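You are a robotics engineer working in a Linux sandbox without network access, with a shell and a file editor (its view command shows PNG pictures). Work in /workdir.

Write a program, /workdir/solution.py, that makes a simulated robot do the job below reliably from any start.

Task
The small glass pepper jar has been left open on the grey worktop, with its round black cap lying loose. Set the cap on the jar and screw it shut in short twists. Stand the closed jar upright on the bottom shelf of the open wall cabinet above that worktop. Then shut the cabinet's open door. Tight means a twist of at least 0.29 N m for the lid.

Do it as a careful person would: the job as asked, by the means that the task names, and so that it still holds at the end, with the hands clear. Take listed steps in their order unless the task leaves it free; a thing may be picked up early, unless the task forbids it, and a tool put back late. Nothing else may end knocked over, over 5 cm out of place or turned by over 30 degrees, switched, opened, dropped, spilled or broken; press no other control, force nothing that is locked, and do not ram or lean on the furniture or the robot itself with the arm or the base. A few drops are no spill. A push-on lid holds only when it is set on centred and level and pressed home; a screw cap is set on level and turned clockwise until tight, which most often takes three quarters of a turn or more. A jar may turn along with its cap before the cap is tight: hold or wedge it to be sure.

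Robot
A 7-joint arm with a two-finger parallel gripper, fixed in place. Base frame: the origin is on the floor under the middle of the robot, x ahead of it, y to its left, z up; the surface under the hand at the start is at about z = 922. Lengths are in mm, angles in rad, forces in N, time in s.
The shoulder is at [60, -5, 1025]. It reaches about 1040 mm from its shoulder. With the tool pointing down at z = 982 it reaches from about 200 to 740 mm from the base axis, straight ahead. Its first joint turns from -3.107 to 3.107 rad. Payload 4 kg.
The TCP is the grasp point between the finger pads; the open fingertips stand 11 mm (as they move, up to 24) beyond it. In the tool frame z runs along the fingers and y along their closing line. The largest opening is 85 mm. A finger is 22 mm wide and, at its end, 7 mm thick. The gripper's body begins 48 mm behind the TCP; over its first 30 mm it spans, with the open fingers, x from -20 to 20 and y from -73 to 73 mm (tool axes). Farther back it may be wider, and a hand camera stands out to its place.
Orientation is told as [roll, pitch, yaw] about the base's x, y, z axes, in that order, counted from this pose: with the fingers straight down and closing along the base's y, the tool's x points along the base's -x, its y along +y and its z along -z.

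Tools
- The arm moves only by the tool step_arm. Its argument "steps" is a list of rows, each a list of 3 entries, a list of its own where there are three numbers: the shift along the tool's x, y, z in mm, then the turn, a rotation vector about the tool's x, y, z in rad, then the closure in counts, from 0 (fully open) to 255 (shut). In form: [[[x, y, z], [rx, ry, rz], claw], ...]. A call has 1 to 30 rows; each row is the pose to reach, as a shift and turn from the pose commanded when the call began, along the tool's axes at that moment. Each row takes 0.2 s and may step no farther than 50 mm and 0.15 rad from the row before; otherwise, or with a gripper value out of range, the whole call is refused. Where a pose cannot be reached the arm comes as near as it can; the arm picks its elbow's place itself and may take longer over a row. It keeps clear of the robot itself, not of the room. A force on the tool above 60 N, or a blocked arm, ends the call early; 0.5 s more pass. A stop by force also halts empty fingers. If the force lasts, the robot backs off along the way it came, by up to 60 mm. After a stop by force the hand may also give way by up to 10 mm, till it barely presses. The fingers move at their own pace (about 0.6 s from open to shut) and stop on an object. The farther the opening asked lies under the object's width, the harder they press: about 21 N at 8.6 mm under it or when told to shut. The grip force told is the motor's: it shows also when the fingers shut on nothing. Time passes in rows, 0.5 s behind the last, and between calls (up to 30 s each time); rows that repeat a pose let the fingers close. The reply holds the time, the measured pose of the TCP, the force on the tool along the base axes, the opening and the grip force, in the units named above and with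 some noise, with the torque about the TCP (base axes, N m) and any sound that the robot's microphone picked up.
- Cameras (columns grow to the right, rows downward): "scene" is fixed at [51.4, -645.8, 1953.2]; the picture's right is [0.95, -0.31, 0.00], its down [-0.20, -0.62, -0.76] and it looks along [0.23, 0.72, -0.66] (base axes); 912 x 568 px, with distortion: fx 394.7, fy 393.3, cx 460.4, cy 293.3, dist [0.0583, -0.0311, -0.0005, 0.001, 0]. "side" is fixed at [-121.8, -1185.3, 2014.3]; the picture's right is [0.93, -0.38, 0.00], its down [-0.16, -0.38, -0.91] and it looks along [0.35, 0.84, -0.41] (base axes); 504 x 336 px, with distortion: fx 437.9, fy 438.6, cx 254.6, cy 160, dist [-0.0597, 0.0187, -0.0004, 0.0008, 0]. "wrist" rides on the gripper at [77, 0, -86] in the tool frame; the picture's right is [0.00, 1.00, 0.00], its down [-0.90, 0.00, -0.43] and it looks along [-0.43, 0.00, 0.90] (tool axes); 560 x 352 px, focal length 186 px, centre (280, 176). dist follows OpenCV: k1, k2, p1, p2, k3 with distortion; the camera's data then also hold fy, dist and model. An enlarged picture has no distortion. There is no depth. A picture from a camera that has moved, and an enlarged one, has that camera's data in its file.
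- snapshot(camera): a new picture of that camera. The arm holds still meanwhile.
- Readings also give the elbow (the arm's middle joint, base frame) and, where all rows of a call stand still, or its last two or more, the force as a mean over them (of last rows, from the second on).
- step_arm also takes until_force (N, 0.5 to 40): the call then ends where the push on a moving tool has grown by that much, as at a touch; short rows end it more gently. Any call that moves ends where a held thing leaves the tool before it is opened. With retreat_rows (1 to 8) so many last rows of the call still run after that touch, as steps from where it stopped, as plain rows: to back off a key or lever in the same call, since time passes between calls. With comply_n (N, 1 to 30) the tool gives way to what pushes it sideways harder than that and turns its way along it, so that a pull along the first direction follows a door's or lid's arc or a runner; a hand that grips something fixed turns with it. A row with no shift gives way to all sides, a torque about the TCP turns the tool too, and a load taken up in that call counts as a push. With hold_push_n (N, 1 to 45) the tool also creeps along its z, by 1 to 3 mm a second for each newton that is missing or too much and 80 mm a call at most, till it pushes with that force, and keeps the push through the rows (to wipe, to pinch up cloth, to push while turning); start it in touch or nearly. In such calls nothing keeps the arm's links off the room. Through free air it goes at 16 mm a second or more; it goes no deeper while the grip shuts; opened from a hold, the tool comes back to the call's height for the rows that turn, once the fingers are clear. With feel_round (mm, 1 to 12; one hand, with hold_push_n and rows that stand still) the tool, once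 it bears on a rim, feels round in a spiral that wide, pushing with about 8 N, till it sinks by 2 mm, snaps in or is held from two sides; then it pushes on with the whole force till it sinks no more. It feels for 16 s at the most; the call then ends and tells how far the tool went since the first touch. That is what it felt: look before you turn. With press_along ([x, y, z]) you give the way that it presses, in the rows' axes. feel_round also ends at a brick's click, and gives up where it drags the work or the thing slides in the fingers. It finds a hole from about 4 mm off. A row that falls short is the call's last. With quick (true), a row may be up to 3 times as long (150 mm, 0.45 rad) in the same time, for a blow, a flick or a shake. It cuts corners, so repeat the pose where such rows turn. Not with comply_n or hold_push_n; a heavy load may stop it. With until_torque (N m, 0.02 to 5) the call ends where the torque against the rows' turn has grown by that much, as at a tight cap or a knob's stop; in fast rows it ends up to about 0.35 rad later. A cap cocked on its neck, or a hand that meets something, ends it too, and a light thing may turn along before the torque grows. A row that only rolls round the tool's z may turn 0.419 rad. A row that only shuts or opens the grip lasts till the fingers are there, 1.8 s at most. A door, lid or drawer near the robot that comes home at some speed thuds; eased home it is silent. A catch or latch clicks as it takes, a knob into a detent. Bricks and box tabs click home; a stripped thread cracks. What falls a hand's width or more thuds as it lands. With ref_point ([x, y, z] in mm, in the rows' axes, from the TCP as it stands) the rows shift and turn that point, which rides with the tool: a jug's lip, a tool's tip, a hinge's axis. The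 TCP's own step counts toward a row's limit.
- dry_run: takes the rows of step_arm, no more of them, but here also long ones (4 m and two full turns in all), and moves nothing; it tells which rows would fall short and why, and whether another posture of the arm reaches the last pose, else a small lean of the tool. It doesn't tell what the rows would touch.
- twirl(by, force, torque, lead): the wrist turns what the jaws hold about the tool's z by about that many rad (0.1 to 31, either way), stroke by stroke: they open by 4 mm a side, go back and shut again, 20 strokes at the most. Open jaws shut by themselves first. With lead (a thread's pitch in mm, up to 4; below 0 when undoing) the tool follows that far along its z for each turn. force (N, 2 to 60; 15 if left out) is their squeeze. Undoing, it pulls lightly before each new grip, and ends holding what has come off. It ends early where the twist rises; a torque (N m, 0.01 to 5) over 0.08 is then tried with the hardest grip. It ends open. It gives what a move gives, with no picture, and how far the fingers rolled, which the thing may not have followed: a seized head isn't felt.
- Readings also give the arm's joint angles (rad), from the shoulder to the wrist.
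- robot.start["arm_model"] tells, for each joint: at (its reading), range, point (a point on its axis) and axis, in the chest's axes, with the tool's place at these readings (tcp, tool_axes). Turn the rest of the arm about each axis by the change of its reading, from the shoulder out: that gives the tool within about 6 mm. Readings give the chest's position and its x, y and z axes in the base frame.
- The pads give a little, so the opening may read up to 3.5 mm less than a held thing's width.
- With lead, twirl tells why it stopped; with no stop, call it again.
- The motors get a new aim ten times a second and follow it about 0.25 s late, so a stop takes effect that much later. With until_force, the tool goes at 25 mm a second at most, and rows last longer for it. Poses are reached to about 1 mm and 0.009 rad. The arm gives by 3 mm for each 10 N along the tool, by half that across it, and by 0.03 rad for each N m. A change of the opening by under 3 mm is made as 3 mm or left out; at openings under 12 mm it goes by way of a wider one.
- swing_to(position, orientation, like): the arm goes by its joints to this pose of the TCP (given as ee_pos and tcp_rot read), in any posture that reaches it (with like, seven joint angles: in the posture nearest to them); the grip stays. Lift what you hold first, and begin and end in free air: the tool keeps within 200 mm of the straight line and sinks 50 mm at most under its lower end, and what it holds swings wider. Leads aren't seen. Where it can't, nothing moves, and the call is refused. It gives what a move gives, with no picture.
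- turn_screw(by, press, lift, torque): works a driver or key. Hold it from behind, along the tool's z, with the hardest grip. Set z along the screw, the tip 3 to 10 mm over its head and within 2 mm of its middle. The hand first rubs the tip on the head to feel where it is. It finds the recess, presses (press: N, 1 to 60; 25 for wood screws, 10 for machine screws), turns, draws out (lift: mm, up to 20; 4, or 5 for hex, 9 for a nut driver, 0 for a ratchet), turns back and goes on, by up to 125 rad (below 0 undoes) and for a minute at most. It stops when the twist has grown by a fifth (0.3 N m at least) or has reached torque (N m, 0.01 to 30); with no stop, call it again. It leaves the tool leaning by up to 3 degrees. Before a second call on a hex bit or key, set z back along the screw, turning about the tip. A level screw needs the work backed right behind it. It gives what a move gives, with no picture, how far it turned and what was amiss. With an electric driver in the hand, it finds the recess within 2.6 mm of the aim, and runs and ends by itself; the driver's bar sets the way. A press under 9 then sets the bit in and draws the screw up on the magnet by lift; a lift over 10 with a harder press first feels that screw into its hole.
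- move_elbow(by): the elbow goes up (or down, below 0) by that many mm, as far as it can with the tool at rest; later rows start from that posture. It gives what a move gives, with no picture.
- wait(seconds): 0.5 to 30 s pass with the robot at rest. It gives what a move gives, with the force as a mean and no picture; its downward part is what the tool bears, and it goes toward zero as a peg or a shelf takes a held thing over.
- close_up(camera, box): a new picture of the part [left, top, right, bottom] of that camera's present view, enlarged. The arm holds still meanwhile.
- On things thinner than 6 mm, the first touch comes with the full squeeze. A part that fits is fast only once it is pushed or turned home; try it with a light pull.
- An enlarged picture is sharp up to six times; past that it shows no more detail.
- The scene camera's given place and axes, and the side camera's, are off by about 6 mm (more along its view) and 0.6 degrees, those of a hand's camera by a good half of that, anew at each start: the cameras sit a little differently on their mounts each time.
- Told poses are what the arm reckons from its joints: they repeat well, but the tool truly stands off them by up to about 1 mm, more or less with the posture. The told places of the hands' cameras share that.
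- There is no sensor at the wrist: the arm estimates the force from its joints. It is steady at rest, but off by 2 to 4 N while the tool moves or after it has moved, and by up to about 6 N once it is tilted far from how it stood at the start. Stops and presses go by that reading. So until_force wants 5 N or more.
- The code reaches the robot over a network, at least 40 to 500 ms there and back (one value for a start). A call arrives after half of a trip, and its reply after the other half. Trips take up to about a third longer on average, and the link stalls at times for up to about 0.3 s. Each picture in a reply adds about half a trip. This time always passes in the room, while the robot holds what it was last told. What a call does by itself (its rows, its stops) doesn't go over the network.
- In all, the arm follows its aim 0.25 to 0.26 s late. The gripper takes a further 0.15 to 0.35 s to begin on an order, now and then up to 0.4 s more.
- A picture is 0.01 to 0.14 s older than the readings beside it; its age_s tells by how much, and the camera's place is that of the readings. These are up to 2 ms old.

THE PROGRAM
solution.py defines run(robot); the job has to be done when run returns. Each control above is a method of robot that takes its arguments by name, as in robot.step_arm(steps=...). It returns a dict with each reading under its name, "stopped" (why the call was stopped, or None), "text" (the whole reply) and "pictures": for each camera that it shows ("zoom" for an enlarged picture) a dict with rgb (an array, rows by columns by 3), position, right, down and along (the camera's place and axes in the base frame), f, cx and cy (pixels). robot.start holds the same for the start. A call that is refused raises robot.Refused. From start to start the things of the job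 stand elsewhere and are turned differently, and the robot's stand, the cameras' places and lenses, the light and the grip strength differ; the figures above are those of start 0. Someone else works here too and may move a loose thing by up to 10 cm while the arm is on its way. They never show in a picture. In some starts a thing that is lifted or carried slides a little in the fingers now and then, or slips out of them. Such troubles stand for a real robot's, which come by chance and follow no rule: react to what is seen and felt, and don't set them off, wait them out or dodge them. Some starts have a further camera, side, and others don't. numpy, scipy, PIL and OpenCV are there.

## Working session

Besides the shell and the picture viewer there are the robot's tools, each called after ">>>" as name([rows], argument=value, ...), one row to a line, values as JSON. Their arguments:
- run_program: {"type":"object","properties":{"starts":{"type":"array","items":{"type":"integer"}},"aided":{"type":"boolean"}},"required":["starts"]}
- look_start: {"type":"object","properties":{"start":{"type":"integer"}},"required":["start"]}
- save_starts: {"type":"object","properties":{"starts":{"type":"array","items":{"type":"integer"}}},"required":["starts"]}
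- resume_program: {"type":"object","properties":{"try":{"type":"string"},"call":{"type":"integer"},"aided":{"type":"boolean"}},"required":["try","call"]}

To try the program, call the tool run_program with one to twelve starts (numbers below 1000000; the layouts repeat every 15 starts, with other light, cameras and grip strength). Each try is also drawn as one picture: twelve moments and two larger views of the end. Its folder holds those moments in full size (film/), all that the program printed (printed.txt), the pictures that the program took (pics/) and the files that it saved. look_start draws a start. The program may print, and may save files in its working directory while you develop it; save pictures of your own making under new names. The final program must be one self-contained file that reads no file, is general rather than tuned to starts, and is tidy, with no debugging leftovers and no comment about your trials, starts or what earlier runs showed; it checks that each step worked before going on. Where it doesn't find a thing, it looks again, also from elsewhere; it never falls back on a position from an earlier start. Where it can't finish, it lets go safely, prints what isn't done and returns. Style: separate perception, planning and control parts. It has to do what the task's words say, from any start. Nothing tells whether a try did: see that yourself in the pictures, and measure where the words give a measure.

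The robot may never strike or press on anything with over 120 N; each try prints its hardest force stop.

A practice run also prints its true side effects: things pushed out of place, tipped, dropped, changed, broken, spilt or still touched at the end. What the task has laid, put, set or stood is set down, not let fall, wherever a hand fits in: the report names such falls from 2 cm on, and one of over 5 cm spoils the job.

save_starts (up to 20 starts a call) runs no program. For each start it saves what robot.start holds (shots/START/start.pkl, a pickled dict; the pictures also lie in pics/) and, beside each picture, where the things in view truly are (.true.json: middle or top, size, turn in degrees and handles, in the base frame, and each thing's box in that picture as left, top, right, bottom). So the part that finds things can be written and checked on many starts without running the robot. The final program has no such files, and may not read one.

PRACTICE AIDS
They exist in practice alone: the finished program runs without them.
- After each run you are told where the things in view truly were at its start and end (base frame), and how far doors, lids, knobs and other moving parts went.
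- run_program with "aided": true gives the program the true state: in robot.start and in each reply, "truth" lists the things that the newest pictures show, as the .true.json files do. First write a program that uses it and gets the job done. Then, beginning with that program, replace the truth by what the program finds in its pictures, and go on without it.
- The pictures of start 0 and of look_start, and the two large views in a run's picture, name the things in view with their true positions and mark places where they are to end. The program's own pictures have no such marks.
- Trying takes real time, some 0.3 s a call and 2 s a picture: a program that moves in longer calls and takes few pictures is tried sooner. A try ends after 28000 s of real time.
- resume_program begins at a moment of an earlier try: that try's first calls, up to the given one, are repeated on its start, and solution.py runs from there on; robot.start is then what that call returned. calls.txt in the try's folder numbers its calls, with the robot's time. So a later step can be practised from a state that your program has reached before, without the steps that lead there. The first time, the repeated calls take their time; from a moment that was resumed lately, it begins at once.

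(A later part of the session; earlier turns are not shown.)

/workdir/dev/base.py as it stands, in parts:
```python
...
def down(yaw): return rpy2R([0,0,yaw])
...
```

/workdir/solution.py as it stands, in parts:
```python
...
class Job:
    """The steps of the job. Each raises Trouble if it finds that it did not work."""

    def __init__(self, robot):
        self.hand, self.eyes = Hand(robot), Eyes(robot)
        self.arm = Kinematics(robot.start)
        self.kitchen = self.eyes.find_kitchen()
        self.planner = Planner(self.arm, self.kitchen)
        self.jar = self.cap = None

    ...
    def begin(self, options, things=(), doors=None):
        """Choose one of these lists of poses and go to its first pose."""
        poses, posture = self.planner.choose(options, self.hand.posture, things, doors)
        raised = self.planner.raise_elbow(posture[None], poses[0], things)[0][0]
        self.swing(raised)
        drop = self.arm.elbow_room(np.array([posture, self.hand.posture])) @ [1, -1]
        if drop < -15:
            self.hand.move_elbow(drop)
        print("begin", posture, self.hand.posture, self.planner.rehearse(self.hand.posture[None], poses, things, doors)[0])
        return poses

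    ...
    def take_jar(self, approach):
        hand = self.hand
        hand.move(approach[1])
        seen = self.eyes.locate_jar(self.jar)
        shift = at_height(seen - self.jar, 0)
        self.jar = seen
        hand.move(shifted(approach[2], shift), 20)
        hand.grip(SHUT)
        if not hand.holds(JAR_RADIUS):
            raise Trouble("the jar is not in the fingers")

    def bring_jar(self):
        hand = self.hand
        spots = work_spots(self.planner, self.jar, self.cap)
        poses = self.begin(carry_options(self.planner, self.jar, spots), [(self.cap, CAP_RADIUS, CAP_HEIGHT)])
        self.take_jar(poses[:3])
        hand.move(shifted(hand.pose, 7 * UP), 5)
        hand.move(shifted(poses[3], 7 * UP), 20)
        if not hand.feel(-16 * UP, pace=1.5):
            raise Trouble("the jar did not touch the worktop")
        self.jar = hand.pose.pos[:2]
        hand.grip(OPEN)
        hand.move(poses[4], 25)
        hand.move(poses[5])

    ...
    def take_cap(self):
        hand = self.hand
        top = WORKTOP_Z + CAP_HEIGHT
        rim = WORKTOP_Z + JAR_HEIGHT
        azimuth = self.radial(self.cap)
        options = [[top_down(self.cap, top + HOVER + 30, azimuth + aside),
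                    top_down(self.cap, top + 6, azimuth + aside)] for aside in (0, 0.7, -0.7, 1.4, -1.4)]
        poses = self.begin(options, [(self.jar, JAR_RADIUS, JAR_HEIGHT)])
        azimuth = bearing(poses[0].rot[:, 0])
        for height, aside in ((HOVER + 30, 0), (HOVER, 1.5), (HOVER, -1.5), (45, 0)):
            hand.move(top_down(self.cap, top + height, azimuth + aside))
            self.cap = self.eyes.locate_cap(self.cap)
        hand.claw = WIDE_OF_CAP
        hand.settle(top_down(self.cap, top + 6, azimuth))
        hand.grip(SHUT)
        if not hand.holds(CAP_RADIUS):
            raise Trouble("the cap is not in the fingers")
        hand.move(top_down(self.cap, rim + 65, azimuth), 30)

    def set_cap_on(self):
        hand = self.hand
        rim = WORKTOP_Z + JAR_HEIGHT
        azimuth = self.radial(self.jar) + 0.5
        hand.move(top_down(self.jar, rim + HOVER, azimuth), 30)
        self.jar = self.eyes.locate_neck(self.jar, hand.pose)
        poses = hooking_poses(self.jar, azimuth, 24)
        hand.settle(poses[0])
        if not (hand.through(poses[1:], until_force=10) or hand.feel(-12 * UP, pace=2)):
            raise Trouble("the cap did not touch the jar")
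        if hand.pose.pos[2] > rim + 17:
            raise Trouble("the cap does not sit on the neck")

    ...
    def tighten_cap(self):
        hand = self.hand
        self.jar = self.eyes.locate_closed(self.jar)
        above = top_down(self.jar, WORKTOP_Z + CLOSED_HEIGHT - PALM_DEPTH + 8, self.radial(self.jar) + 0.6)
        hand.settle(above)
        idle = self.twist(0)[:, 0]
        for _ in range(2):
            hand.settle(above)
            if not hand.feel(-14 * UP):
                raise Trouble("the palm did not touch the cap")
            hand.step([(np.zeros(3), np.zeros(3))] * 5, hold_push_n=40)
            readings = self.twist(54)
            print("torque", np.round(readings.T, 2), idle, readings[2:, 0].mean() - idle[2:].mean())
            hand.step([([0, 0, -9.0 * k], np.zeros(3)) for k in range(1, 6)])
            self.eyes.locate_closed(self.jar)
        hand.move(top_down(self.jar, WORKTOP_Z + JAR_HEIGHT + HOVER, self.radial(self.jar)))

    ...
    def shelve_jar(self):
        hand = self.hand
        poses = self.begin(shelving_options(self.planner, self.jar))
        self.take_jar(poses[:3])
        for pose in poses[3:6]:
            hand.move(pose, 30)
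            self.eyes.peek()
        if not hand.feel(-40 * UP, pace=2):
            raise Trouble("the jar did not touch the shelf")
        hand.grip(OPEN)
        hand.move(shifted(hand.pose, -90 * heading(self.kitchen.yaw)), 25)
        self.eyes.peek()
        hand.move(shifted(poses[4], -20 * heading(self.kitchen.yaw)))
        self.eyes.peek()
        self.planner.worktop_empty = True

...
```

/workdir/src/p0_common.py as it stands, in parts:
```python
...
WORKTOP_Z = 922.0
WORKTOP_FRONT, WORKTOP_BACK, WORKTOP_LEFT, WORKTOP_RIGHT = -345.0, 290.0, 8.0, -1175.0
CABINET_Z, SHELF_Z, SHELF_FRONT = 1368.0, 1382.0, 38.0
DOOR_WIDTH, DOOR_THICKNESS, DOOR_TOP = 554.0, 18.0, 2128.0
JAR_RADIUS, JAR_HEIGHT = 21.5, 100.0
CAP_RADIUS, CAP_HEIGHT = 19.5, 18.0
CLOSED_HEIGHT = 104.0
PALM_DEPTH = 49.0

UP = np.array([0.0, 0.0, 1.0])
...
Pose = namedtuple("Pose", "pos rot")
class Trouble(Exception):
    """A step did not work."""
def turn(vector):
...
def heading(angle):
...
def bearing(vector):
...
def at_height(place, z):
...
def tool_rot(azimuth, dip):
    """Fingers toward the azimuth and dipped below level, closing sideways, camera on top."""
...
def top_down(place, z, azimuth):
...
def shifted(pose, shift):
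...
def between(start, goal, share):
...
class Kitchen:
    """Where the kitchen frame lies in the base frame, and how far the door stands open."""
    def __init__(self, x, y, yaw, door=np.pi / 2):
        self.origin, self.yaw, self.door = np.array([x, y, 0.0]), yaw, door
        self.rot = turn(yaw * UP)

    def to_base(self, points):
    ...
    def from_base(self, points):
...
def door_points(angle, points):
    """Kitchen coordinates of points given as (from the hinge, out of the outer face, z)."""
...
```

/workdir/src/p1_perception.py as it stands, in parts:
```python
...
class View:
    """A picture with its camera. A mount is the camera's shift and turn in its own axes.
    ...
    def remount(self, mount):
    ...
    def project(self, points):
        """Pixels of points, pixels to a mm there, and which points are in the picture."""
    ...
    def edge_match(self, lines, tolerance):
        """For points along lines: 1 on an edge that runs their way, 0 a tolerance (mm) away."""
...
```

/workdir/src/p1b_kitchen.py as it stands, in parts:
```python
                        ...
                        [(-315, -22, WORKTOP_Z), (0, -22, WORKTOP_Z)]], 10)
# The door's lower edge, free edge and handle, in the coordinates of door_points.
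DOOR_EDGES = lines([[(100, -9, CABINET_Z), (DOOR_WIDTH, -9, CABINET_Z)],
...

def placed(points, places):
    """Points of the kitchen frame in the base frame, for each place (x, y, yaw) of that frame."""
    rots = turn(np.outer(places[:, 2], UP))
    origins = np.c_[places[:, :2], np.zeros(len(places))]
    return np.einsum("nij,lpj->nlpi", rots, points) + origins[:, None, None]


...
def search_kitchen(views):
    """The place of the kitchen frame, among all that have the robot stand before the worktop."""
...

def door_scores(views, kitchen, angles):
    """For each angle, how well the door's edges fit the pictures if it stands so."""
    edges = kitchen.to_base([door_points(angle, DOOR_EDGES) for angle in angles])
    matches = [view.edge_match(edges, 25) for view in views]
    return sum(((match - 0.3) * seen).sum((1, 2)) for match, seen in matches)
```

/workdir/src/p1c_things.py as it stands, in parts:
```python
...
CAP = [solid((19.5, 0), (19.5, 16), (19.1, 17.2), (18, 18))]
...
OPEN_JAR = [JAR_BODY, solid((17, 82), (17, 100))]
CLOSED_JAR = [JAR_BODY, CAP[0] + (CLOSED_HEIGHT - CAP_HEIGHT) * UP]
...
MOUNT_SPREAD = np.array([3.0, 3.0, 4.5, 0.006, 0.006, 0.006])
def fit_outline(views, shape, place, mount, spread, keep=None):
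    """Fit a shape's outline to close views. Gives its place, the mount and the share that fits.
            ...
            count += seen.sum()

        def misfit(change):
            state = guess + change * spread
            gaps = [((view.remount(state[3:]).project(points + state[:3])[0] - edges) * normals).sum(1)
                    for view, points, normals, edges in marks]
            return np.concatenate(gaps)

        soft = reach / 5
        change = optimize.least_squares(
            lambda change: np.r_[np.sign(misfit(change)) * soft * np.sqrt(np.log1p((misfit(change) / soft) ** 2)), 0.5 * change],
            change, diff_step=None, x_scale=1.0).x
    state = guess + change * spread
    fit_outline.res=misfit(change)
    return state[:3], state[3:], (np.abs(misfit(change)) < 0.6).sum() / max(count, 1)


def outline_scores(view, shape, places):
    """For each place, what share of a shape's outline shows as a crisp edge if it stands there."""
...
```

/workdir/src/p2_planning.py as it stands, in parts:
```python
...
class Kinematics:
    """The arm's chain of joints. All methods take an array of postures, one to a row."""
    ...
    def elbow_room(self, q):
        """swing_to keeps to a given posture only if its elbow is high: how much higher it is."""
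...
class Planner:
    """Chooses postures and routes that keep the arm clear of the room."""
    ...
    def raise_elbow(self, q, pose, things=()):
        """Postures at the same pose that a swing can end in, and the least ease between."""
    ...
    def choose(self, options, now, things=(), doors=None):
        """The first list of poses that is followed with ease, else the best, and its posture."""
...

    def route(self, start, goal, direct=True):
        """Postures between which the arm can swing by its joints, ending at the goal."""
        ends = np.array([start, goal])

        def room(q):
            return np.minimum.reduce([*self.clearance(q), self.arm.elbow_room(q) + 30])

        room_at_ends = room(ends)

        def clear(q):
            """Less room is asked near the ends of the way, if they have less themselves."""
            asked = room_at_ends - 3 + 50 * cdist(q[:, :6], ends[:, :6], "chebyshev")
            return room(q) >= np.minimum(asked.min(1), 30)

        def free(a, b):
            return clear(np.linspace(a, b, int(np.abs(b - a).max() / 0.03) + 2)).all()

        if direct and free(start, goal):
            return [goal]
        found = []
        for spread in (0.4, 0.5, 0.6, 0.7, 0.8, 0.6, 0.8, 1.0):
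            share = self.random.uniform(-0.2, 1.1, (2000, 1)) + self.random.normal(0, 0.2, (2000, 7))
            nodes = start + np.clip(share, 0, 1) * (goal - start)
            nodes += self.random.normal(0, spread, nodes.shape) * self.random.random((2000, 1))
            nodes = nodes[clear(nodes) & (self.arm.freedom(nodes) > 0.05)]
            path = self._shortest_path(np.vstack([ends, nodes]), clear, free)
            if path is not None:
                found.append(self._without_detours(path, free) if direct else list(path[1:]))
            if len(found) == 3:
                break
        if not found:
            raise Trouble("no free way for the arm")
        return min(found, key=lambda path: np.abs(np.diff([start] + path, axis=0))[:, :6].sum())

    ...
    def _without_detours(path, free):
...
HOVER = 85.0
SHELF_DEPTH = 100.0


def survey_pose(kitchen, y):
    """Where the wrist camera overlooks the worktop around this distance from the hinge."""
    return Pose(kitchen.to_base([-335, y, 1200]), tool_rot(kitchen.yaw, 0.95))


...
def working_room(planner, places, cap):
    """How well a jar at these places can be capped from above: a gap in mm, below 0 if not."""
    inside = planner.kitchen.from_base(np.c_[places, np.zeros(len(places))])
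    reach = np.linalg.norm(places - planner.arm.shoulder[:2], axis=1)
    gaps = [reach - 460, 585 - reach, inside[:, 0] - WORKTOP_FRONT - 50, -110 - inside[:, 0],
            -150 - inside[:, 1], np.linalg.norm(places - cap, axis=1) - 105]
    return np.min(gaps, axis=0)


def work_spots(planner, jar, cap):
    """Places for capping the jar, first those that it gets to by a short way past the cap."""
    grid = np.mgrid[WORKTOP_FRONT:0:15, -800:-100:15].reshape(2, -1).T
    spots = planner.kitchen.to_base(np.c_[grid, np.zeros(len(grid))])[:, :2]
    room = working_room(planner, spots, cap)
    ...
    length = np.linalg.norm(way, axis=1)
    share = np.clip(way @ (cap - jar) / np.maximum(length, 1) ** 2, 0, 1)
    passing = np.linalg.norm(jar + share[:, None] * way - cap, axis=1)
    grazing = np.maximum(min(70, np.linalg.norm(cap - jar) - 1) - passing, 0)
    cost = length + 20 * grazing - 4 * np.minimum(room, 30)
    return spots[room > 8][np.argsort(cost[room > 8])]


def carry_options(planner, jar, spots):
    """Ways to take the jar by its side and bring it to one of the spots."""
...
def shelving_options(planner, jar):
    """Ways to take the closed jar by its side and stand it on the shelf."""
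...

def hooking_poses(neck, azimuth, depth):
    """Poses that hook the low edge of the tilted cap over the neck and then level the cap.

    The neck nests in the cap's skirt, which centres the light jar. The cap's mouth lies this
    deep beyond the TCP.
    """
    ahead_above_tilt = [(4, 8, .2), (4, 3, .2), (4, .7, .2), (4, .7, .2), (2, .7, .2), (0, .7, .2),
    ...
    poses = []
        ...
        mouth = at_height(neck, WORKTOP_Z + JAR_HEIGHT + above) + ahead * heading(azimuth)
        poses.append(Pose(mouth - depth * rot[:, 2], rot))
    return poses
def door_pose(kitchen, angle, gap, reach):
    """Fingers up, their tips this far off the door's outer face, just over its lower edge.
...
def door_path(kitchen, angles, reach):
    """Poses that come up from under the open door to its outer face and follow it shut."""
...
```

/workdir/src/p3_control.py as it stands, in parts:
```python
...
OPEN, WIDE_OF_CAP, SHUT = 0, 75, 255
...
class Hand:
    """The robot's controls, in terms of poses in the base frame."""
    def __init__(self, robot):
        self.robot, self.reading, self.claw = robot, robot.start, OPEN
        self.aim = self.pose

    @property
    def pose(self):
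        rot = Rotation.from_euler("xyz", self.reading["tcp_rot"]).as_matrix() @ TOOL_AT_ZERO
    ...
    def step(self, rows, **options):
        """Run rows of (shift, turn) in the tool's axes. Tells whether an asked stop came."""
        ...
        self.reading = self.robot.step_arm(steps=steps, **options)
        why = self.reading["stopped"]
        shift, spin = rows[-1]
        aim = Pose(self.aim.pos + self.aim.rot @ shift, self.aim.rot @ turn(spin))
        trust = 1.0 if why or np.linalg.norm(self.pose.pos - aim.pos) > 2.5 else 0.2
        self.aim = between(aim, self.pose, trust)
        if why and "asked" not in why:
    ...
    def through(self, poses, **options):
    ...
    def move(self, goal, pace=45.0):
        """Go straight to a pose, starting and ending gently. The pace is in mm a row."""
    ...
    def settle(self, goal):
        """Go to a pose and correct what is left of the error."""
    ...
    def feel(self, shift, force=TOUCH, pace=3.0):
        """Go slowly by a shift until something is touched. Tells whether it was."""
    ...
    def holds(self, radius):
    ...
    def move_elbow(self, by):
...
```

```bash
cd /workdir && git init -q . 2>/dev/null; mv src/p1_perception.py src/p1a_view.py && python3 - <<'E'
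s=open('src/p1b_kitchen.py').read()
i=s.index("# The door's lower edge, free edge"); j=s.index("def placed")
s=s[:i]+"\n\n"+s[j:]
s=s[:s.index("def door_scores")]+'''def door_angle(views, kitchen):
    """How far the door stands open, by the slope of its lower edge, and how well that fits."""
    angles, scores = np.radians(np.arange(45, 106)), 0
    for view in views:
        face = -DOOR_THICKNESS if kitchen.from_base(view.position)[1] < 0 else 0
        edge = np.linspace((15, face, CABINET_Z), (DOOR_WIDTH, face, CABINET_Z), 60)
        edges = kitchen.to_base([door_points(angle, edge) for angle in angles])
        match, seen = view.edge_match(edges[:, None] + np.arange(-30, 31, 1.5)[:, None, None] * UP, 2.5)
        scores = scores + ((match - 0.15) * seen).sum(-1).max(1)
    best = np.argmax(scores - 15 * np.abs(angles - np.pi / 2))
    return angles[best], scores[best]
'''
open('src/p1b_kitchen.py','w').write(s)

s=open('src/p1c_things.py').read()
i=s.index("        soft = reach / 5")
j=s.index("    state = guess + change * spread\n    fit_outline.res")
s=s[:i]+'''        def robust_misfit(change):
            gaps, soft = misfit(change), reach / 5
            return np.r_[np.sign(gaps) * soft * np.sqrt(np.log1p((gaps / soft) ** 2)), 0.5 * change]

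        change = optimize.least_squares(robust_misfit, change).x
'''+s[j:]
s=s.replace("    fit_outline.res=misfit(change)\n","")
open('src/p1c_things.py','w').write(s)
E
cat > src/p1d_eyes.py <<'E'


class Eyes:
    """Takes pictures and finds the kitchen, the jar and the cap in them."""

    def __init__(self, robot):
        self.robot, self.mount, self.calibrated = robot, np.zeros(6), False
        self.kitchen, self.kitchen_views = None, []

    def look(self, opening):
        picture = self.robot.snapshot(camera="wrist")["pictures"]["wrist"]
        return View(picture, opening).remount(self.mount)

    def look_closer(self, view, points):
        """An enlarged picture of the part of a wrist view that holds these points."""
        pixels, scale, _ = view.project(points)
        low, high = pixels.min(0) - 14 * scale.max(), pixels.max(0) + 14 * scale.max()
        box = np.r_[np.clip(low, 0, view.size - 30), np.clip(high, 30, view.size)]
        picture = self.robot.close_up(camera="wrist", box=box.astype(int).tolist())["pictures"]["zoom"]
        return View(picture, view.opening).remount(self.mount)

    def find_kitchen(self, opening):
        pictures = self.robot.start["pictures"]
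        for _ in range(3):
            wrist = View(pictures["wrist"], opening)
            fixed = [View(picture) for name, picture in pictures.items() if name != "wrist"]
            place, score = search_kitchen(fixed + [wrist])
            self.kitchen, self.kitchen_views = Kitchen(*place), [wrist]
            self.kitchen.door, door_score = door_angle(fixed, self.kitchen)
            if score > 45 and door_score > 10:
                return self.kitchen
            pictures = {name: self.robot.snapshot(camera=name)["pictures"][name] for name in pictures}
        raise Trouble("the worktop and the open cabinet were not found")

    def refine_kitchen(self, view):
        """Improve the kitchen's place with one more wrist view of the worktop."""
        self.kitchen_views = [seen.remount(self.mount) for seen in self.kitchen_views + [view]][-3:]
        kitchen = self.kitchen
        kitchen.place(*refine_kitchen(self.kitchen_views, np.r_[kitchen.origin[:2], kitchen.yaw])[0])

    def spot(self, view, shape, near=None):
        """Where a shape stands on the worktop, or None. It is first sought near a given place."""
        grid = np.mgrid[WORKTOP_FRONT + 10:WORKTOP_BACK - 10:2, -1000:-10:2, WORKTOP_Z:WORKTOP_Z + 1]
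        everywhere = self.kitchen.to_base(grid.reshape(3, -1).T)
        areas = [everywhere]
        if near is not None:
            areas.insert(0, everywhere[np.linalg.norm(everywhere[:, :2] - near, axis=1) < 40])
        for places in areas:
            scores = outline_scores(view, shape, places)
            if scores.max(initial=0) > (0.8 if shape is CAP else 0.62):
                return places[np.argmax(scores), :2]
        return None

    def locate(self, view, shape, near):
        """The exact place of a shape on the worktop, and the close view that shows it."""
        place = self.spot(view, shape, near)
        if place is None:
            raise Trouble("the cap is not in sight" if shape is CAP else "the jar is not in sight")
        place = at_height(place, WORKTOP_Z)
        close = self.look_closer(view, np.vstack(shape) + place)
        steep = (view.position - place)[2] > np.linalg.norm((view.position - place)[:2])
        spread = np.r_[20, 20, 0 if steep else 2, np.zeros(6)]
        place, _, share = fit_outline([close], shape, place, self.mount, spread)
        print("  locate", len(shape), place, round(share, 2))
        if share < 0.3:
            raise Trouble("the outline does not fit")
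        return place[:2], close

    def calibrate(self, cap_views, cap):
        """Find how the wrist camera sits, from views of the cap; gives the cap's place too."""
        cap, mount, share = fit_outline(cap_views, CAP, at_height(cap, WORKTOP_Z), np.zeros(6),
                                        np.r_[20, 20, 0, MOUNT_SPREAD])
        print("  calibrate", cap, mount[:3], np.degrees(mount[3:]), round(share, 2))
        if share < 0.75:
            raise Trouble("the views of the cap do not agree")
        self.mount, self.calibrated = mount, True
        return cap[:2]

    def held_cap(self, view, tool):
        """The middle of the held cap's mouth in the axes of the tool, which points down."""
        mouth = tool.pos + CAP_GRIP_DEPTH * tool.rot[:, 2]
        close = self.look_closer(view, CAP[0] + mouth)
        close.opening = None
        mouth, _, share = fit_outline(
            [close], CAP, mouth, self.mount, np.r_[3, 3, 3, np.zeros(6)],
            lambda _, points: np.abs((points - tool.pos) @ tool.rot[:, 1]) < 15)
        print("  held cap", tool.rot.T @ (mouth - tool.pos), round(share, 2))
        return tool.rot.T @ (mouth - tool.pos)
E
python3 - <<'E'
s=open('/workdir/src/p0_common.py').read()
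s=s.replace('''        self.origin, self.yaw, self.door = np.array([x, y, 0.0]), yaw, door
        self.rot = turn(yaw * UP)
''','''        self.door = door
        self.place(x, y, yaw)

    def place(self, x, y, yaw):
        self.origin, self.yaw, self.rot = np.array([x, y, 0.0]), yaw, turn(yaw * UP)
''')
s=s.replace("PALM_DEPTH = 49.0\n","PALM_DEPTH, CAP_GRIP_DEPTH = 49.0, 24.0\n")
open('/workdir/src/p0_common.py','w').write(s)
E
cat > src/p4_job.py <<'E'


TIGHT = 0.29
HOLD_DOWN = 55.0
RIM_Z = WORKTOP_Z + JAR_HEIGHT
STILL = (np.zeros(3), np.zeros(3))


class Job:
    """The steps of the job. Each raises Trouble if it finds that it did not work."""

    def __init__(self, robot):
        self.hand, self.eyes = Hand(robot), Eyes(robot)
        self.arm = Kinematics(robot.start)
        self.kitchen = self.eyes.find_kitchen(self.hand.width)
        self.planner = Planner(self.arm, self.kitchen)
        self.jar = self.cap = None
        self.capped = self.tight = self.shelved = self.door_shut = False

    # ---- getting about

    def look(self):
        return self.eyes.look(self.hand.width)

    def radial(self, place):
        return bearing(place - self.arm.shoulder[:2])

    def swing_part(self, goal, halvings=2):
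        """One straight swing of the joints. If it is refused: its halves, and at last rows."""
        start = self.hand.posture
        try:
            self.hand.swing(goal, self.arm.pose(goal))
        except self.hand.robot.Refused:
            if halvings:
                self.swing_part((start + goal) / 2, halvings - 1)
                self.swing_part(goal, halvings - 1)
            else:
                self.hand.move(self.arm.pose(goal))

    def swing(self, goal):
        """Take the empty hand to a posture along a free route, anew if the arm strays from it."""
        for _ in range(5):
            for posture in in_parts([self.hand.posture] + self.planner.route(self.hand.posture, goal)):
                self.swing_part(posture)
                if np.abs(self.hand.posture - posture).max() > 0.4:
                    break
            else:
                return
        raise Trouble("the arm does not keep to its route")

    def begin(self, options, things=(), doors=None):
        """Choose one of these lists of poses and go to its first pose."""
        poses, posture = self.planner.choose(options, self.hand.posture, things, doors)
        self.swing(self.planner.raise_elbow(posture[None], poses[0], things)[0][0])
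        drop = self.arm.elbow_room(np.array([posture, self.hand.posture])) @ [1, -1]
        if drop < -15:
            self.hand.move_elbow(drop)
        return poses

    def withdraw(self):
        """Set down what the hand holds, let go, and back out to where the arm can swing."""
        hand = self.hand
        if hand.claw == SHUT and hand.width > 25:
            hand.feel(-(hand.pose.pos[2] - WORKTOP_Z) * UP)
        hand.grip(OPEN)
        pose = hand.pose
        if pose.pos[2] < RIM_Z + HOVER:
            back = shifted(pose, -75 * pose.rot[:, 2] + 10 * UP)
            hand.move(back, 25)
            hand.move(Pose(at_height(back.pos, max(back.pos[2], RIM_Z + HOVER)), back.rot))

    # ---- the jar

    def survey(self):
        """Find the jar, and the cap unless it is on the jar, from one viewpoint after another."""
        self.jar = self.cap = None
        for y, dip in SURVEYS:
            self.begin([[survey_pose(self.kitchen, y, dip)]])
            view = self.look()
            self.eyes.refine_kitchen(view)
            if self.jar is None:
                self.jar = self.eyes.spot(view, CLOSED_JAR if self.capped else OPEN_JAR)
            if self.cap is None and not self.capped:
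                self.cap = self.eyes.spot(view, CAP)
            print("  survey", self.jar, self.cap, self.kitchen.origin, self.kitchen.yaw, self.kitchen.door)
            if self.jar is not None and (self.capped or self.cap is not None):
                return
        raise Trouble("the jar was not found" if self.jar is None else "the cap was not found")

    def follow(self, shape, place, leeway=25.0):
        """Look at a thing again. Gives its exact place and a close view, unless it has moved."""
        seen, close = self.eyes.locate(self.look(), shape, place)
        if np.linalg.norm(seen - place) > leeway:
            raise Trouble("the cap has moved" if shape is CAP else "the jar has moved")
        return seen, close

    def take_jar(self, approach):
        hand = self.hand
        hand.move(approach[1])
        self.jar, _ = self.follow(CLOSED_JAR if self.capped else OPEN_JAR, self.jar)
        hand.move(Pose(at_height(self.jar, approach[2].pos[2]), approach[2].rot), 20)
        hand.grip(SHUT)
        if not hand.holds(JAR_RADIUS):
            raise Trouble("the jar is not in the fingers")

    def bring_jar(self):
        """Move the jar, just over the worktop, to where it can be capped from above."""
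        hand = self.hand
        things = [] if self.capped else [(self.cap, CAP_RADIUS, CAP_HEIGHT)]
        spots = work_spots(self.planner, self.jar, self.cap)
        poses = self.begin(carry_options(self.planner, self.jar, spots), things)
        self.take_jar(poses[:3])
        hand.move(shifted(hand.pose, 7 * UP), 5)
        hand.move(shifted(poses[3], 7 * UP), 20)
        if not hand.feel(-16 * UP, pace=1.5):
            raise Trouble("the jar did not touch the worktop")
        self.jar = hand.pose.pos[:2]
        hand.grip(OPEN)
        hand.move(poses[4], 25)
        hand.move(poses[5])

    # ---- the cap

    def take_cap(self):
        hand = self.hand
        top, grip = WORKTOP_Z + CAP_HEIGHT, WORKTOP_Z + CAP_GRIP_DEPTH
        options = [[top_down(self.cap, z, self.radial(self.cap) + aside) for z in (top + HOVER + 30, grip)]
                   for aside in (0, 0.7, -0.7, 1.4, -1.4)]
        poses = self.begin(options, [(self.jar, JAR_RADIUS, JAR_HEIGHT)])
        azimuth, views = bearing(poses[0].rot[:, 0]), []
        calibration = [] if self.eyes.calibrated else [(HOVER, 1.5), (HOVER, -1.5)]
        for height, aside in [(HOVER + 30, 0), *calibration, (45, 0)]:
            hand.move(top_down(self.cap, top + height, azimuth + aside))
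            self.cap, close = self.follow(CAP, self.cap, 10.0 if views else 20.0)
            views.append(close)
        if calibration:
            self.cap = self.eyes.calibrate(views, self.cap)
        hand.claw = WIDE_OF_CAP
        hand.settle(top_down(self.cap, grip, azimuth))
        hand.grip(SHUT)
        if not hand.holds(CAP_RADIUS):
            raise Trouble("the cap is not in the fingers")
        hand.move(top_down(self.cap, RIM_Z + 65, azimuth), 30)

    def set_cap_on(self):
        hand = self.hand
        for _ in range(4):
            azimuth = self.radial(self.jar) + 0.5
            hand.move(top_down(self.jar - 10 * heading(azimuth)[:2], RIM_Z + HOVER, azimuth), 30)
            view = self.look()
            mouth = self.eyes.held_cap(view, hand.pose)
            neck, _ = self.eyes.locate(view, OPEN_JAR, self.jar)
            moved, self.jar = np.linalg.norm(neck - self.jar) > 15, neck
            if moved:
                if working_room(self.planner, neck[None], self.cap)[0] < -15:
                    raise Trouble("the jar has moved")
                continue
            poses = hooking_poses(neck, azimuth, np.array([0, 0, CAP_GRIP_DEPTH]))
            hand.settle(poses[0])
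            touched = hand.through(poses[1:], until_force=10) or hand.feel(-12 * UP, pace=2)
            print("  hook", touched, hand.pose.pos[2])
            if touched and hand.pose.pos[2] < RIM_Z + 17:
                self.capped = True
                return
            hand.move(shifted(hand.pose, 25 * UP), 10)
        raise Trouble("the cap does not sit on the neck")

    def put_cap_on(self):
        """Take the cap and set it on the neck. If that fails, the cap is laid back."""
        hand = self.hand
        self.take_cap()
        grip = Pose(at_height(self.cap, WORKTOP_Z + CAP_GRIP_DEPTH), hand.pose.rot)
        try:
            self.set_cap_on()
        except Trouble:
            if hand.holds(CAP_RADIUS):
                hand.move(Pose(at_height(hand.pose.pos, RIM_Z + HOVER), hand.pose.rot), 25)
                hand.move(Pose(at_height(self.cap, RIM_Z + HOVER), grip.rot), 30)
                hand.move(shifted(grip, 20 * UP), 30)
            raise

    def spin_cap_down(self):
        """Short twists with the fingers, which hold the cap as it sits on the neck."""
        hand = self.hand
        azimuth = self.radial(self.jar) + 0.55
        for stroke in range(4):
            if stroke:
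                hand.grip(SHUT)
            hand.step([(np.zeros(3), [0, 0, 0.14 * max(k, 0)]) for k in range(-1, 9)], hold_push_n=10)
            height = hand.pose.pos[2] - (0 if stroke else 2)
            hand.grip(WIDE_OF_CAP)
            hand.settle(top_down(self.jar, height, azimuth))
        hand.claw = OPEN
        hand.move(top_down(self.jar, RIM_Z + HOVER, azimuth))

    def palm_twist(self, push, spin, count):
        """Turn the hand in small steps, level and with a steady push. Gives the twists felt."""
        hand, twists = self.hand, []
        for _ in range(count):
            rot = hand.pose.rot
            shift = np.zeros(3)
            if push:
                shift = 0.06 * rot.T @ at_height(hand.force, 0)
                shift[2] += np.clip(0.3 * (push - hand.force[2]), -3, 3.5)
            hand.step([(shift, 0.7 * rot.T @ np.cross(rot[:, 2], -UP) + [0, 0, spin])])
            twists.append(hand.reading["moment"][2])
        return np.array(twists)

    def tighten_cap(self):
        """Press the jar to the worktop with the palm on its cap, and twist till the jar slips."""
        hand = self.hand
        azimuth = self.radial(self.jar) + 0.5
        self.begin([[top_down(self.jar, RIM_Z + HOVER, azimuth),
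                     top_down(self.jar, RIM_Z - PALM_DEPTH, azimuth)]])
        idle = self.palm_twist(0, 0.08, 11)[3:].mean()
        for _ in range(3):
            hand.move(top_down(self.jar, RIM_Z + HOVER, azimuth))
            self.jar, _ = self.follow(CLOSED_JAR, self.jar)
            hand.settle(top_down(self.jar, WORKTOP_Z + CLOSED_HEIGHT - PALM_DEPTH + 7, azimuth))
            if not hand.feel(-14 * UP):
                raise Trouble("the palm did not touch the cap")
            print("  palm at", hand.pose.pos[2], hand.force)
            self.palm_twist(HOLD_DOWN, 0, 9)
            twists = self.palm_twist(HOLD_DOWN, 0.08, 11) - idle
            print("  twists", twists, twists[3:].mean(), idle, hand.force)
            hand.step([([0, 0, -9.0 * k], np.zeros(3)) for k in range(1, 7)])
            hand.move(Pose(at_height(self.jar, RIM_Z + HOVER), hand.pose.rot))
            if twists[3:].mean() > TIGHT + 0.02:
                self.tight = True
                return
        raise Trouble("the cap did not take the full twist")

    # ---- the cabinet

    def shelve_jar(self):
        hand, inward = self.hand, heading(self.kitchen.yaw)
        poses = self.begin(shelving_options(self.planner, self.jar))
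        self.take_jar(poses[:3])
        for pose in poses[3:6]:
            hand.move(pose, 30)
            self.look()
        if not hand.feel(-40 * UP, pace=2):
            raise Trouble("the jar did not touch the shelf")
        hand.grip(OPEN)
        self.shelved = self.planner.worktop_empty = True
        hand.move(shifted(hand.pose, -90 * inward), 25)
        self.look()
        hand.move(shifted(poses[4], -20 * inward))

    def shut_door(self):
        hand, kitchen = self.hand, self.kitchen
        angles = list(np.linspace(kitchen.door, 0, 10))
        reaches = (390, 340, 290)
        options = [door_path(kitchen, angles, reach) for reach in reaches]
        hand.grip(SHUT)
        poses = self.begin(options, doors=angles[:1] * 2 + angles)
        reach = reaches[[option is poses for option in options].index(True)]
        self.look()
        hand.move(poses[1], 30)
        hand.move(door_pose(kitchen, angles[0], 20, reach), 15)
        for part in np.split(np.linspace(kitchen.door, 0.06, 72), 3):
            hand.through([door_pose(kitchen, angle, 0, reach) for angle in part])
        for force in (10, 20, 40):
            touched = hand.feel(45 * heading(kitchen.yaw), force, 2)
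            ajar = (poses[-1].pos - hand.pose.pos) @ heading(kitchen.yaw)
            print("  door", touched, ajar, hand.clicks)
            if touched and hand.clicks:
                self.door_shut = True
                break
        hand.move(door_pose(kitchen, 0, 90, reach))
        self.look()

    def next_step(self):
        """Do what comes next, going by what is done so far."""
        if self.shelved:
            return self.shut_door()
        if self.jar is None:
            return self.survey()
        if self.tight:
            return self.shelve_jar()
        if working_room(self.planner, self.jar[None], self.cap)[0] < (-15 if self.capped else 0):
            return self.bring_jar()
        if self.capped:
            return self.tighten_cap()
        self.put_cap_on()
        self.cap = None
        return self.spin_cap_down()


def run(robot):
    job = Job(robot)
    troubles = 0
    while not job.door_shut and troubles < 4:
        try:
            job.next_step()
        except Trouble as trouble:
            troubles += 1
            print("Trouble:", trouble)
            if job.shelved: break
            job.withdraw()
            job.jar = None
E
python3 - <<'E'
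s=open('/workdir/src/p2_planning.py').read()
s=s.replace('''def survey_pose(kitchen, y):
    """Where the wrist camera overlooks the worktop around this distance from the hinge."""
    return Pose(kitchen.to_base([-335, y, 1200]), tool_rot(kitchen.yaw, 0.95))
''','''def in_parts(route):
    """The postures along a route, after its first, at most about a radian apart."""
    for start, end in zip(route, route[1:]):
        count = int(np.abs((end - start) * [1, 1, 1, 1, 1, 1, 0.5]).max()) + 1
        yield from np.linspace(start, end, count + 1)[1:]


def survey_pose(kitchen, y, dip):
    """Where the wrist camera overlooks the worktop around this distance from the hinge."""
    return Pose(kitchen.to_base([-335, y, 1200]), tool_rot(kitchen.yaw, dip))
''')
s=s.replace("SHELF_DEPTH = 100.0\n","SHELF_DEPTH = 100.0\nSURVEYS = [(-430, 0.95), (-230, 1.2), (-630, 1.2), (-560, 0.7), (-280, 0.7)]\n")
s=s.replace('''            -150 - inside[:, 1], np.linalg.norm(places - cap, axis=1) - 105]
''','''            -150 - inside[:, 1]]
    if cap is not None:
        gaps.append(np.linalg.norm(places - cap, axis=1) - 105)
''')
s=s.replace('''    share = np.clip(way @ (cap - jar) / np.maximum(length, 1) ** 2, 0, 1)
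    passing = np.linalg.norm(jar + share[:, None] * way - cap, axis=1)
    grazing = np.maximum(min(70, np.linalg.norm(cap - jar) - 1) - passing, 0)
    cost = length + 20 * grazing - 4 * np.minimum(room, 30)
''','''    cost = length - 4 * np.minimum(room, 30)
    if cap is not None:
        share = np.clip(way @ (cap - jar) / np.maximum(length, 1) ** 2, 0, 1)
        passing = np.linalg.norm(jar + share[:, None] * way - cap, axis=1)
        cost += 20 * np.maximum(min(70, np.linalg.norm(cap - jar) - 1) - passing, 0)
''')
s=s.replace("def hooking_poses(neck, azimuth, depth):","def hooking_poses(neck, azimuth, mouth_in_hand):")
s=s.replace('''The neck nests in the cap's skirt, which centres the light jar. The cap's mouth lies this
    deep beyond the TCP.
''','''The neck nests in the cap's skirt, which centres the light jar.
''')
s=s.replace("Pose(mouth - depth * rot[:, 2], rot)","Pose(mouth - rot @ mouth_in_hand, rot)")
s=s.replace("def route(self, start, goal, direct=True):","def route(self, start, goal):").replace("if direct and free(start, goal):","if free(start, goal):").replace("found.append(self._without_detours(path, free) if direct else list(path[1:]))","found.append(self._without_detours(path, free))")
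open('/workdir/src/p2_planning.py','w').write(s)
s=open('/workdir/src/p3_control.py').read()
s=s.replace("        self.aim = self.pose\n\n    @property\n    def pose","        self.aim, self.clicks = self.pose, 0\n\n    @property\n    def pose")
s=s.replace('''        why = self.reading["stopped"]
''','''        why = self.reading["stopped"]
        self.clicks += "click" in self.reading["text"]
''')
s=s.replace('''        self.aim = between(aim, self.pose, trust)''','''        self.aim = between(aim, self.pose, trust)''')
open('/workdir/src/p3_control.py','w').write(s)
E
bash dev/mk.sh dev; grep -m3 -n "heard" runs/026_start1/log.txt | cut -c1-400
```

```text
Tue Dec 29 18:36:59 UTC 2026
32:32 _run/shut_door t 66.9 p [727.4, -251.9, 1385.7] F [-1.3, 1.3, -0.7] M [0.08, 0.63, 0.01] w 0.0 26.7 q [ 0.22  1.13  1.29  1.47 -0.67 -1.4  -1.12]  heard: click
```

>>> run_program(starts=[105,106,107,108], aided=true)

```text
start 105: the program ran to its end; ended at 401 s after 291 calls; force stops 0; side effects: none; picture: runs/029_start105/film.png
truly, at the start (base frame, mm): spice jar middle [615.0, -54.0, 972.0], turned -155.0 degrees; near wall cabinet left door middle [448.0, 237.0, 1748.0], turned to 90.0 degrees (shut 0.0, open 100.0); lid middle [550.0, -100.0, 931.0], turned 0.0 degrees; near base cabinet drawer middle [612.0, -48.0, 772.0], slid to 0.0 (shut 0.0, open 360.0)
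truly, at the end (base frame, mm): spice jar middle [829.0, -46.0, 1432.0], turned -124.0 degrees; near wall cabinet left door middle [734.0, -31.0, 1748.0], turned to -0.0 degrees (shut 0.0, open 100.0); lid middle [829.0, -46.0, 1477.0], turned 170.0 degrees; tall glass middle [984.0, -38.0, 1457.0], turned -110.0 degrees
truly, parts that move: near wall cabinet left door turns from 0 (shut) to 100 (open) degrees: 90 at the start, -0 to 90 on the way, -0 at the end; near base cabinet drawer slides from 0 (shut) to 360 (open) mm: 0 at the start, 0 to 0 on the way, 0 at the end; range oven dial turns from 0 (shut) to 260 (open) degrees: 0 at the start, 0 to 0 on the way, 0 at the end
  survey [620.12 -50.68] [552.19 -98.78] [724.69 249.47   0.  ] 0.001428571428571428 1.5707963267948966
  locate 2 [615.23 -51.91 922.  ] 0.59
  locate 1 [553.54 -99.12 922.  ] 0.94
  locate 1 [548.96 -96.25 922.  ] 0.97
  locate 1 [ 551.12 -103.37  922.  ] 0.96
  locate 1 [553.   -98.63 922.  ] 0.98
  calibrate [549.78 -99.9  922.  ] [2.37 1.32 1.37] [-0.48 -0.19 -0.09] 0.97
  held cap [ 0.27  0.38 23.03] 1.0
  locate 2 [575.61  34.53 922.  ] 0.84
  hook True 1034.8
  locate 2 [575.71  34.4  922.  ] 0.81
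  palm at 977.8 [-0.6 -0.5  0.6]
  twists [0.18 0.12 0.15 0.21 0.17 0.28 0.24 0.12 0.24 0.04 0.35] 0.20750000000000002 -0.005000000000000001 [-1.2 -0.8 55.8]
  locate 2 [577.62  33.58 922.  ] 0.75
  palm at 977.4 [0.5 1.  2.7]
  twists [0.06 0.17 0.15 0.18 0.33 0.33 0.29 0.26 0.35 0.36 0.35] 0.3025 -0.005000000000000001 [ 0.3  0.8 55.4]
  locate 2 [581.45  34.88 922.  ] 0.74
  palm at 977.5 [0.1 0.4 0.9]
  twists [0.07 0.07 0.08 0.18 0.26 0.35 0.4  0.36 0.29 0.27 0.26] 0.29625 -0.005000000000000001 [-1.1  0.9 53.2]
Trouble: the cap did not take the full twist
  survey [579.45  38.11] None [725.04 245.7    0.  ] -0.002857142857142858 1.5707963267948966
  locate 2 [581.31  37.24 922.  ] 0.79
  palm at 977.4 [-0.6  0.2  1.3]
  twists [0.19 0.18 0.32 0.26 0.3  0.36 0.24 0.23 0.36 0.32 0.27] 0.29 -0.037500000000000006 [-1.   1.9 57.8]
  locate 2 [581.19  39.67 922.  ] 0.86
  palm at 977.6 [-0.3 -1.2  1.1]
  twists [0.43 0.41 0.13 0.08 0.11 0.19 0.14 0.15 0.19 0.2  0.17] 0.15125 -0.037500000000000006 [-4.   2.2 55.9]
  locate 2 [583.08  43.17 922.  ] 0.88
  palm at 977.5 [-0.8 -0.9  2.2]
  twists [0.23 0.29 0.23 0.28 0.31 0.41 0.42 0.34 0.41 0.31 0.29] 0.34375 -0.037500000000000006 [-0.4 -0.5 55.1]
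  locate 2 [583.77  41.24 922.  ] 0.65
  door True 0.22510073291579813 1

start 106: the program ran to its end; ended at 178 s after 88 calls; force stops 0; side effects: none; picture: runs/029_start106/film.png
truly, at the start (base frame, mm): spice jar middle [709.0, -438.0, 972.0], turned -138.0 degrees; near wall cabinet left door middle [498.0, 187.0, 1748.0], turned to 90.0 degrees (shut 0.0, open 100.0); lid middle [600.0, -150.0, 931.0], turned 0.0 degrees; range oven dial middle [400.0, 293.0, 852.0], turned to 0.0 degrees (shut 0.0, open 260.0); near base cabinet drawer middle [662.0, -98.0, 772.0], slid to 0.0 (shut 0.0, open 360.0)
truly, at the end (base frame, mm): spice jar middle [534.0, -282.0, 972.0], turned -132.0 degrees; near wall cabinet left door middle [498.0, 187.0, 1748.0], turned to 90.0 degrees (shut 0.0, open 100.0); lid middle [600.0, -150.0, 931.0], turned 0.0 degrees; near base cabinet drawer middle [662.0, -98.0, 772.0], slid to 0.0 (shut 0.0, open 360.0)
truly, parts that move: near wall cabinet left door turns from 0 (shut) to 100 (open) degrees: 90 at the start, 90 to 90 on the way, 90 at the end; range oven dial turns from 0 (shut) to 260 (open) degrees: 0 at the start, 0 to 0 on the way, 0 at the end; near base cabinet drawer slides from 0 (shut) to 360 (open) mm: 0 at the start, 0 to 0 on the way, 0 at the end; impact driver chuck turns from 0 (shut) to 360 (open) degrees: 0 at the start, 0 to 0 on the way, 0 at the end; impact driver trigger slides from 0 (shut) to 7 (open) mm: -0 at the start, -0 to -0 on the way, -0 at the end
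  survey [ 717.93 -436.97] [ 606.07 -145.15] [766.08 206.12   0.  ] 0.02 1.5707963267948966
  locate 2 [ 713.98 -437.18  922.  ] 0.63
  locate 1 [ 607.09 -147.95  922.  ] 0.67
  locate 1 [ 599.03 -144.59  922.  ] 0.55
  locate 1 [ 604.23 -156.27  922.  ] 0.65
Trouble: the cap has moved
  survey [ 540.72 -278.04] [ 607.59 -145.46] [773.6  203.98   0.  ] 0.008571428571428574 1.5707963267948966
  locate 1 [ 607.42 -148.1   922.  ] 0.65
  locate 1 [ 599.15 -144.38  922.  ] 0.59
  locate 1 [ 604.02 -156.23  922.  ] 0.63
Trouble: the cap has moved
  survey [ 541.33 -278.31] [ 607.06 -145.17] [774.07 205.75   0.  ] 0.017142857142857147 1.5707963267948966
  locate 1 [ 607.19 -147.87  922.  ] 0.67
  locate 1 [ 598.78 -144.53  922.  ] 0.62
  locate 1 [ 603.91 -156.12  922.  ] 0.66
Trouble: the cap has moved
  survey [ 540.39 -278.25] [ 606.12 -145.11] [775.13 205.84   0.  ] 0.017142857142857147 1.5707963267948966
  locate 1 [ 607.31 -148.12  922.  ] 0.67
  locate 1 [ 599.17 -144.76  922.  ] 0.62
  locate 1 [ 603.97 -156.24  922.  ] 0.67
Trouble: the cap has moved

start 107: the program ran to its end; ended at 244 s after 114 calls; force stops 1, the hardest at 81 N; side effects: none; picture: runs/029_start107/film.png
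truly, at the start (base frame, mm): spice jar middle [693.0, -249.0, 972.0], turned -29.0 degrees; near wall cabinet left door middle [398.0, 287.0, 1748.0], turned to 90.0 degrees (shut 0.0, open 100.0); lid middle [500.0, -50.0, 931.0], turned 0.0 degrees; near base cabinet drawer middle [562.0, 2.0, 772.0], slid to 0.0 (shut 0.0, open 360.0)
truly, at the end (base frame, mm): spice jar middle [479.0, -265.0, 972.0], turned -76.0 degrees; near wall cabinet left door middle [398.0, 287.0, 1748.0], turned to 90.0 degrees (shut 0.0, open 100.0); lid middle [479.0, -265.0, 1019.0], turned -37.0 degrees; near base cabinet drawer middle [562.0, 2.0, 772.0], slid to 0.0 (shut 0.0, open 360.0); egg cup middle [878.0, -131.0, 1413.0], turned -69.0 degrees
truly, parts that move: near wall cabinet left door turns from 0 (shut) to 100 (open) degrees: 90 at the start, 90 to 90 on the way, 90 at the end; near base cabinet drawer slides from 0 (shut) to 360 (open) mm: 0 at the start, 0 to 0 on the way, 0 at the end; impact driver chuck turns from 0 (shut) to 360 (open) degrees: 0 at the start, 0 to 0 on the way, 0 at the end
  survey [ 690.14 -249.89] [499.29 -52.7 ] [670.83 288.04   0.  ] 0.004285714285714287 1.5882496193148399
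  locate 2 [ 691.63 -250.7   922.  ] 0.4
  locate 1 [500.49 -51.65 922.  ] 0.5
  locate 1 [502.52 -49.87 922.  ] 0.47
  locate 1 [498.4  -49.47 922.  ] 0.39
Trouble: the cap is not in sight
  survey [ 521.93 -258.38] [500.46 -52.53] [671.03 288.69   0.  ] 0.0071428571428571435 1.5882496193148399
  locate 1 [500.4  -51.54 922.  ] 0.52
  locate 1 [502.54 -50.11 922.  ] 0.49
  locate 1 [498.39 -49.51 922.  ] 0.38
  locate 1 [501.25 -53.35 922.  ] 0.41
  calibrate [499.88 -50.43 922.  ] [-2.02 -0.75 -8.3 ] [-0.36  0.07  0.04] 0.97
  held cap [ 0.81 -0.03 15.23] 0.98
  locate 2 [ 523.41 -258.1   922.  ] 0.76
  hook False 1027.9
  held cap [ 6.51  0.21 26.4 ] 0.46
Trouble: stopped in row 8: the force on the tool passed its limit at 81 N (the readings are from after the stop); the commanded pose is now the measured one
  survey [507.37 -49.54] [559.28 -19.39] [671.38 296.93   0.  ] 0.0028571428571428576 1.5882496193148399
  locate 2 [514.07 -56.13 922.  ] 0.4
Trouble: the cap is not in sight
  survey [ 516.51 -153.48] [ 572.52 -159.4 ] [672.87 296.74   0.  ] 0.001428571428571429 1.5882496193148399
  locate 2 [ 513.52 -151.54  922.  ] 0.56
Trouble: the cap is not in sight

start 108: the program ran to its end; ended at 239 s after 138 calls; force stops 0; side effects: none; picture: runs/029_start108/film.png
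truly, at the start (base frame, mm): spice jar middle [510.0, -523.0, 972.0], turned 37.0 degrees; near wall cabinet left door middle [555.0, -149.0, 1748.0], turned to 90.0 degrees (shut 0.0, open 100.0); range oven dial middle [561.0, -5.0, 852.0], turned to 0.0 degrees (shut 0.0, open 260.0); range front right knob middle [671.0, 105.0, 852.0], turned to 180.0 degrees (shut 180.0, open 0.0); screw organiser lid middle [833.0, 87.0, 982.0], turned to -0.0 degrees (shut 0.0, open 100.0); screw organiser middle [833.0, 87.0, 952.0], turned 46.0 degrees; range back right knob middle [782.0, 216.0, 852.0], turned to 180.0 degrees (shut 180.0, open 0.0)
truly, at the end (base frame, mm): spice jar middle [628.0, -615.0, 1432.0], turned -53.0 degrees; near wall cabinet left door middle [568.0, -541.0, 1748.0], turned to -0.0 degrees (shut 0.0, open 100.0); lid middle [628.0, -615.0, 1477.0], turned 6.0 degrees; tall glass middle [740.0, -723.0, 1457.0], turned -155.0 degrees
truly, parts that move: near wall cabinet left door turns from 0 (shut) to 100 (open) degrees: 90 at the start, -0 to 90 on the way, -0 at the end; range oven dial turns from 0 (shut) to 260 (open) degrees: 0 at the start, 0 to 0 on the way, 0 at the end; range front right knob turns from 180 (shut) to 0 (open) degrees: 180 at the start, 180 to 180 on the way, 180 at the end; screw organiser lid turns from 0 (shut) to 100 (open) degrees: -0 at the start, -0 to -0 on the way, -0 at the end; range back right knob turns from 180 (shut) to 0 (open) degrees: 180 at the start, 180 to 180 on the way, 180 at the end; near base cabinet drawer slides from 0 (shut) to 360 (open) mm: 0 at the start, 0 to 0 on the way, 0 at the end
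  survey [ 513.89 -522.42] [ 389.27 -457.69] [ 760.19 -335.83    0.  ] -0.7828571428571428 1.6057029118347832
  locate 2 [ 509.56 -520.9   922.  ] 0.59
  locate 1 [ 389.74 -458.72  922.  ] 0.98
  locate 1 [ 388.32 -459.76  922.  ] 0.97
  locate 1 [ 390.98 -459.54  922.  ] 0.96
  locate 1 [ 388.85 -458.27  922.  ] 0.96
  calibrate [ 389.62 -459.76  922.  ] [-0.42 -2.95  0.14] [-0.55  0.29  0.14] 0.96
  held cap [ 0.93 -0.19 22.21] 0.94
  locate 2 [ 482.62 -362.43  922.  ] 0.75
  hook True 1034.4
  locate 2 [ 483.45 -362.57  922.  ] 0.81
  palm at 977.4 [-0.5  1.4  1.9]
  twists [0.1  0.27 0.3  0.31 0.39 0.3  0.3  0.19 0.26 0.37 0.39] 0.31625000000000003 -0.0825 [-4.3  1.7 56.8]
  locate 2 [ 478.95 -363.96  922.  ] 0.61
  door True 2.137170620933641 1
```

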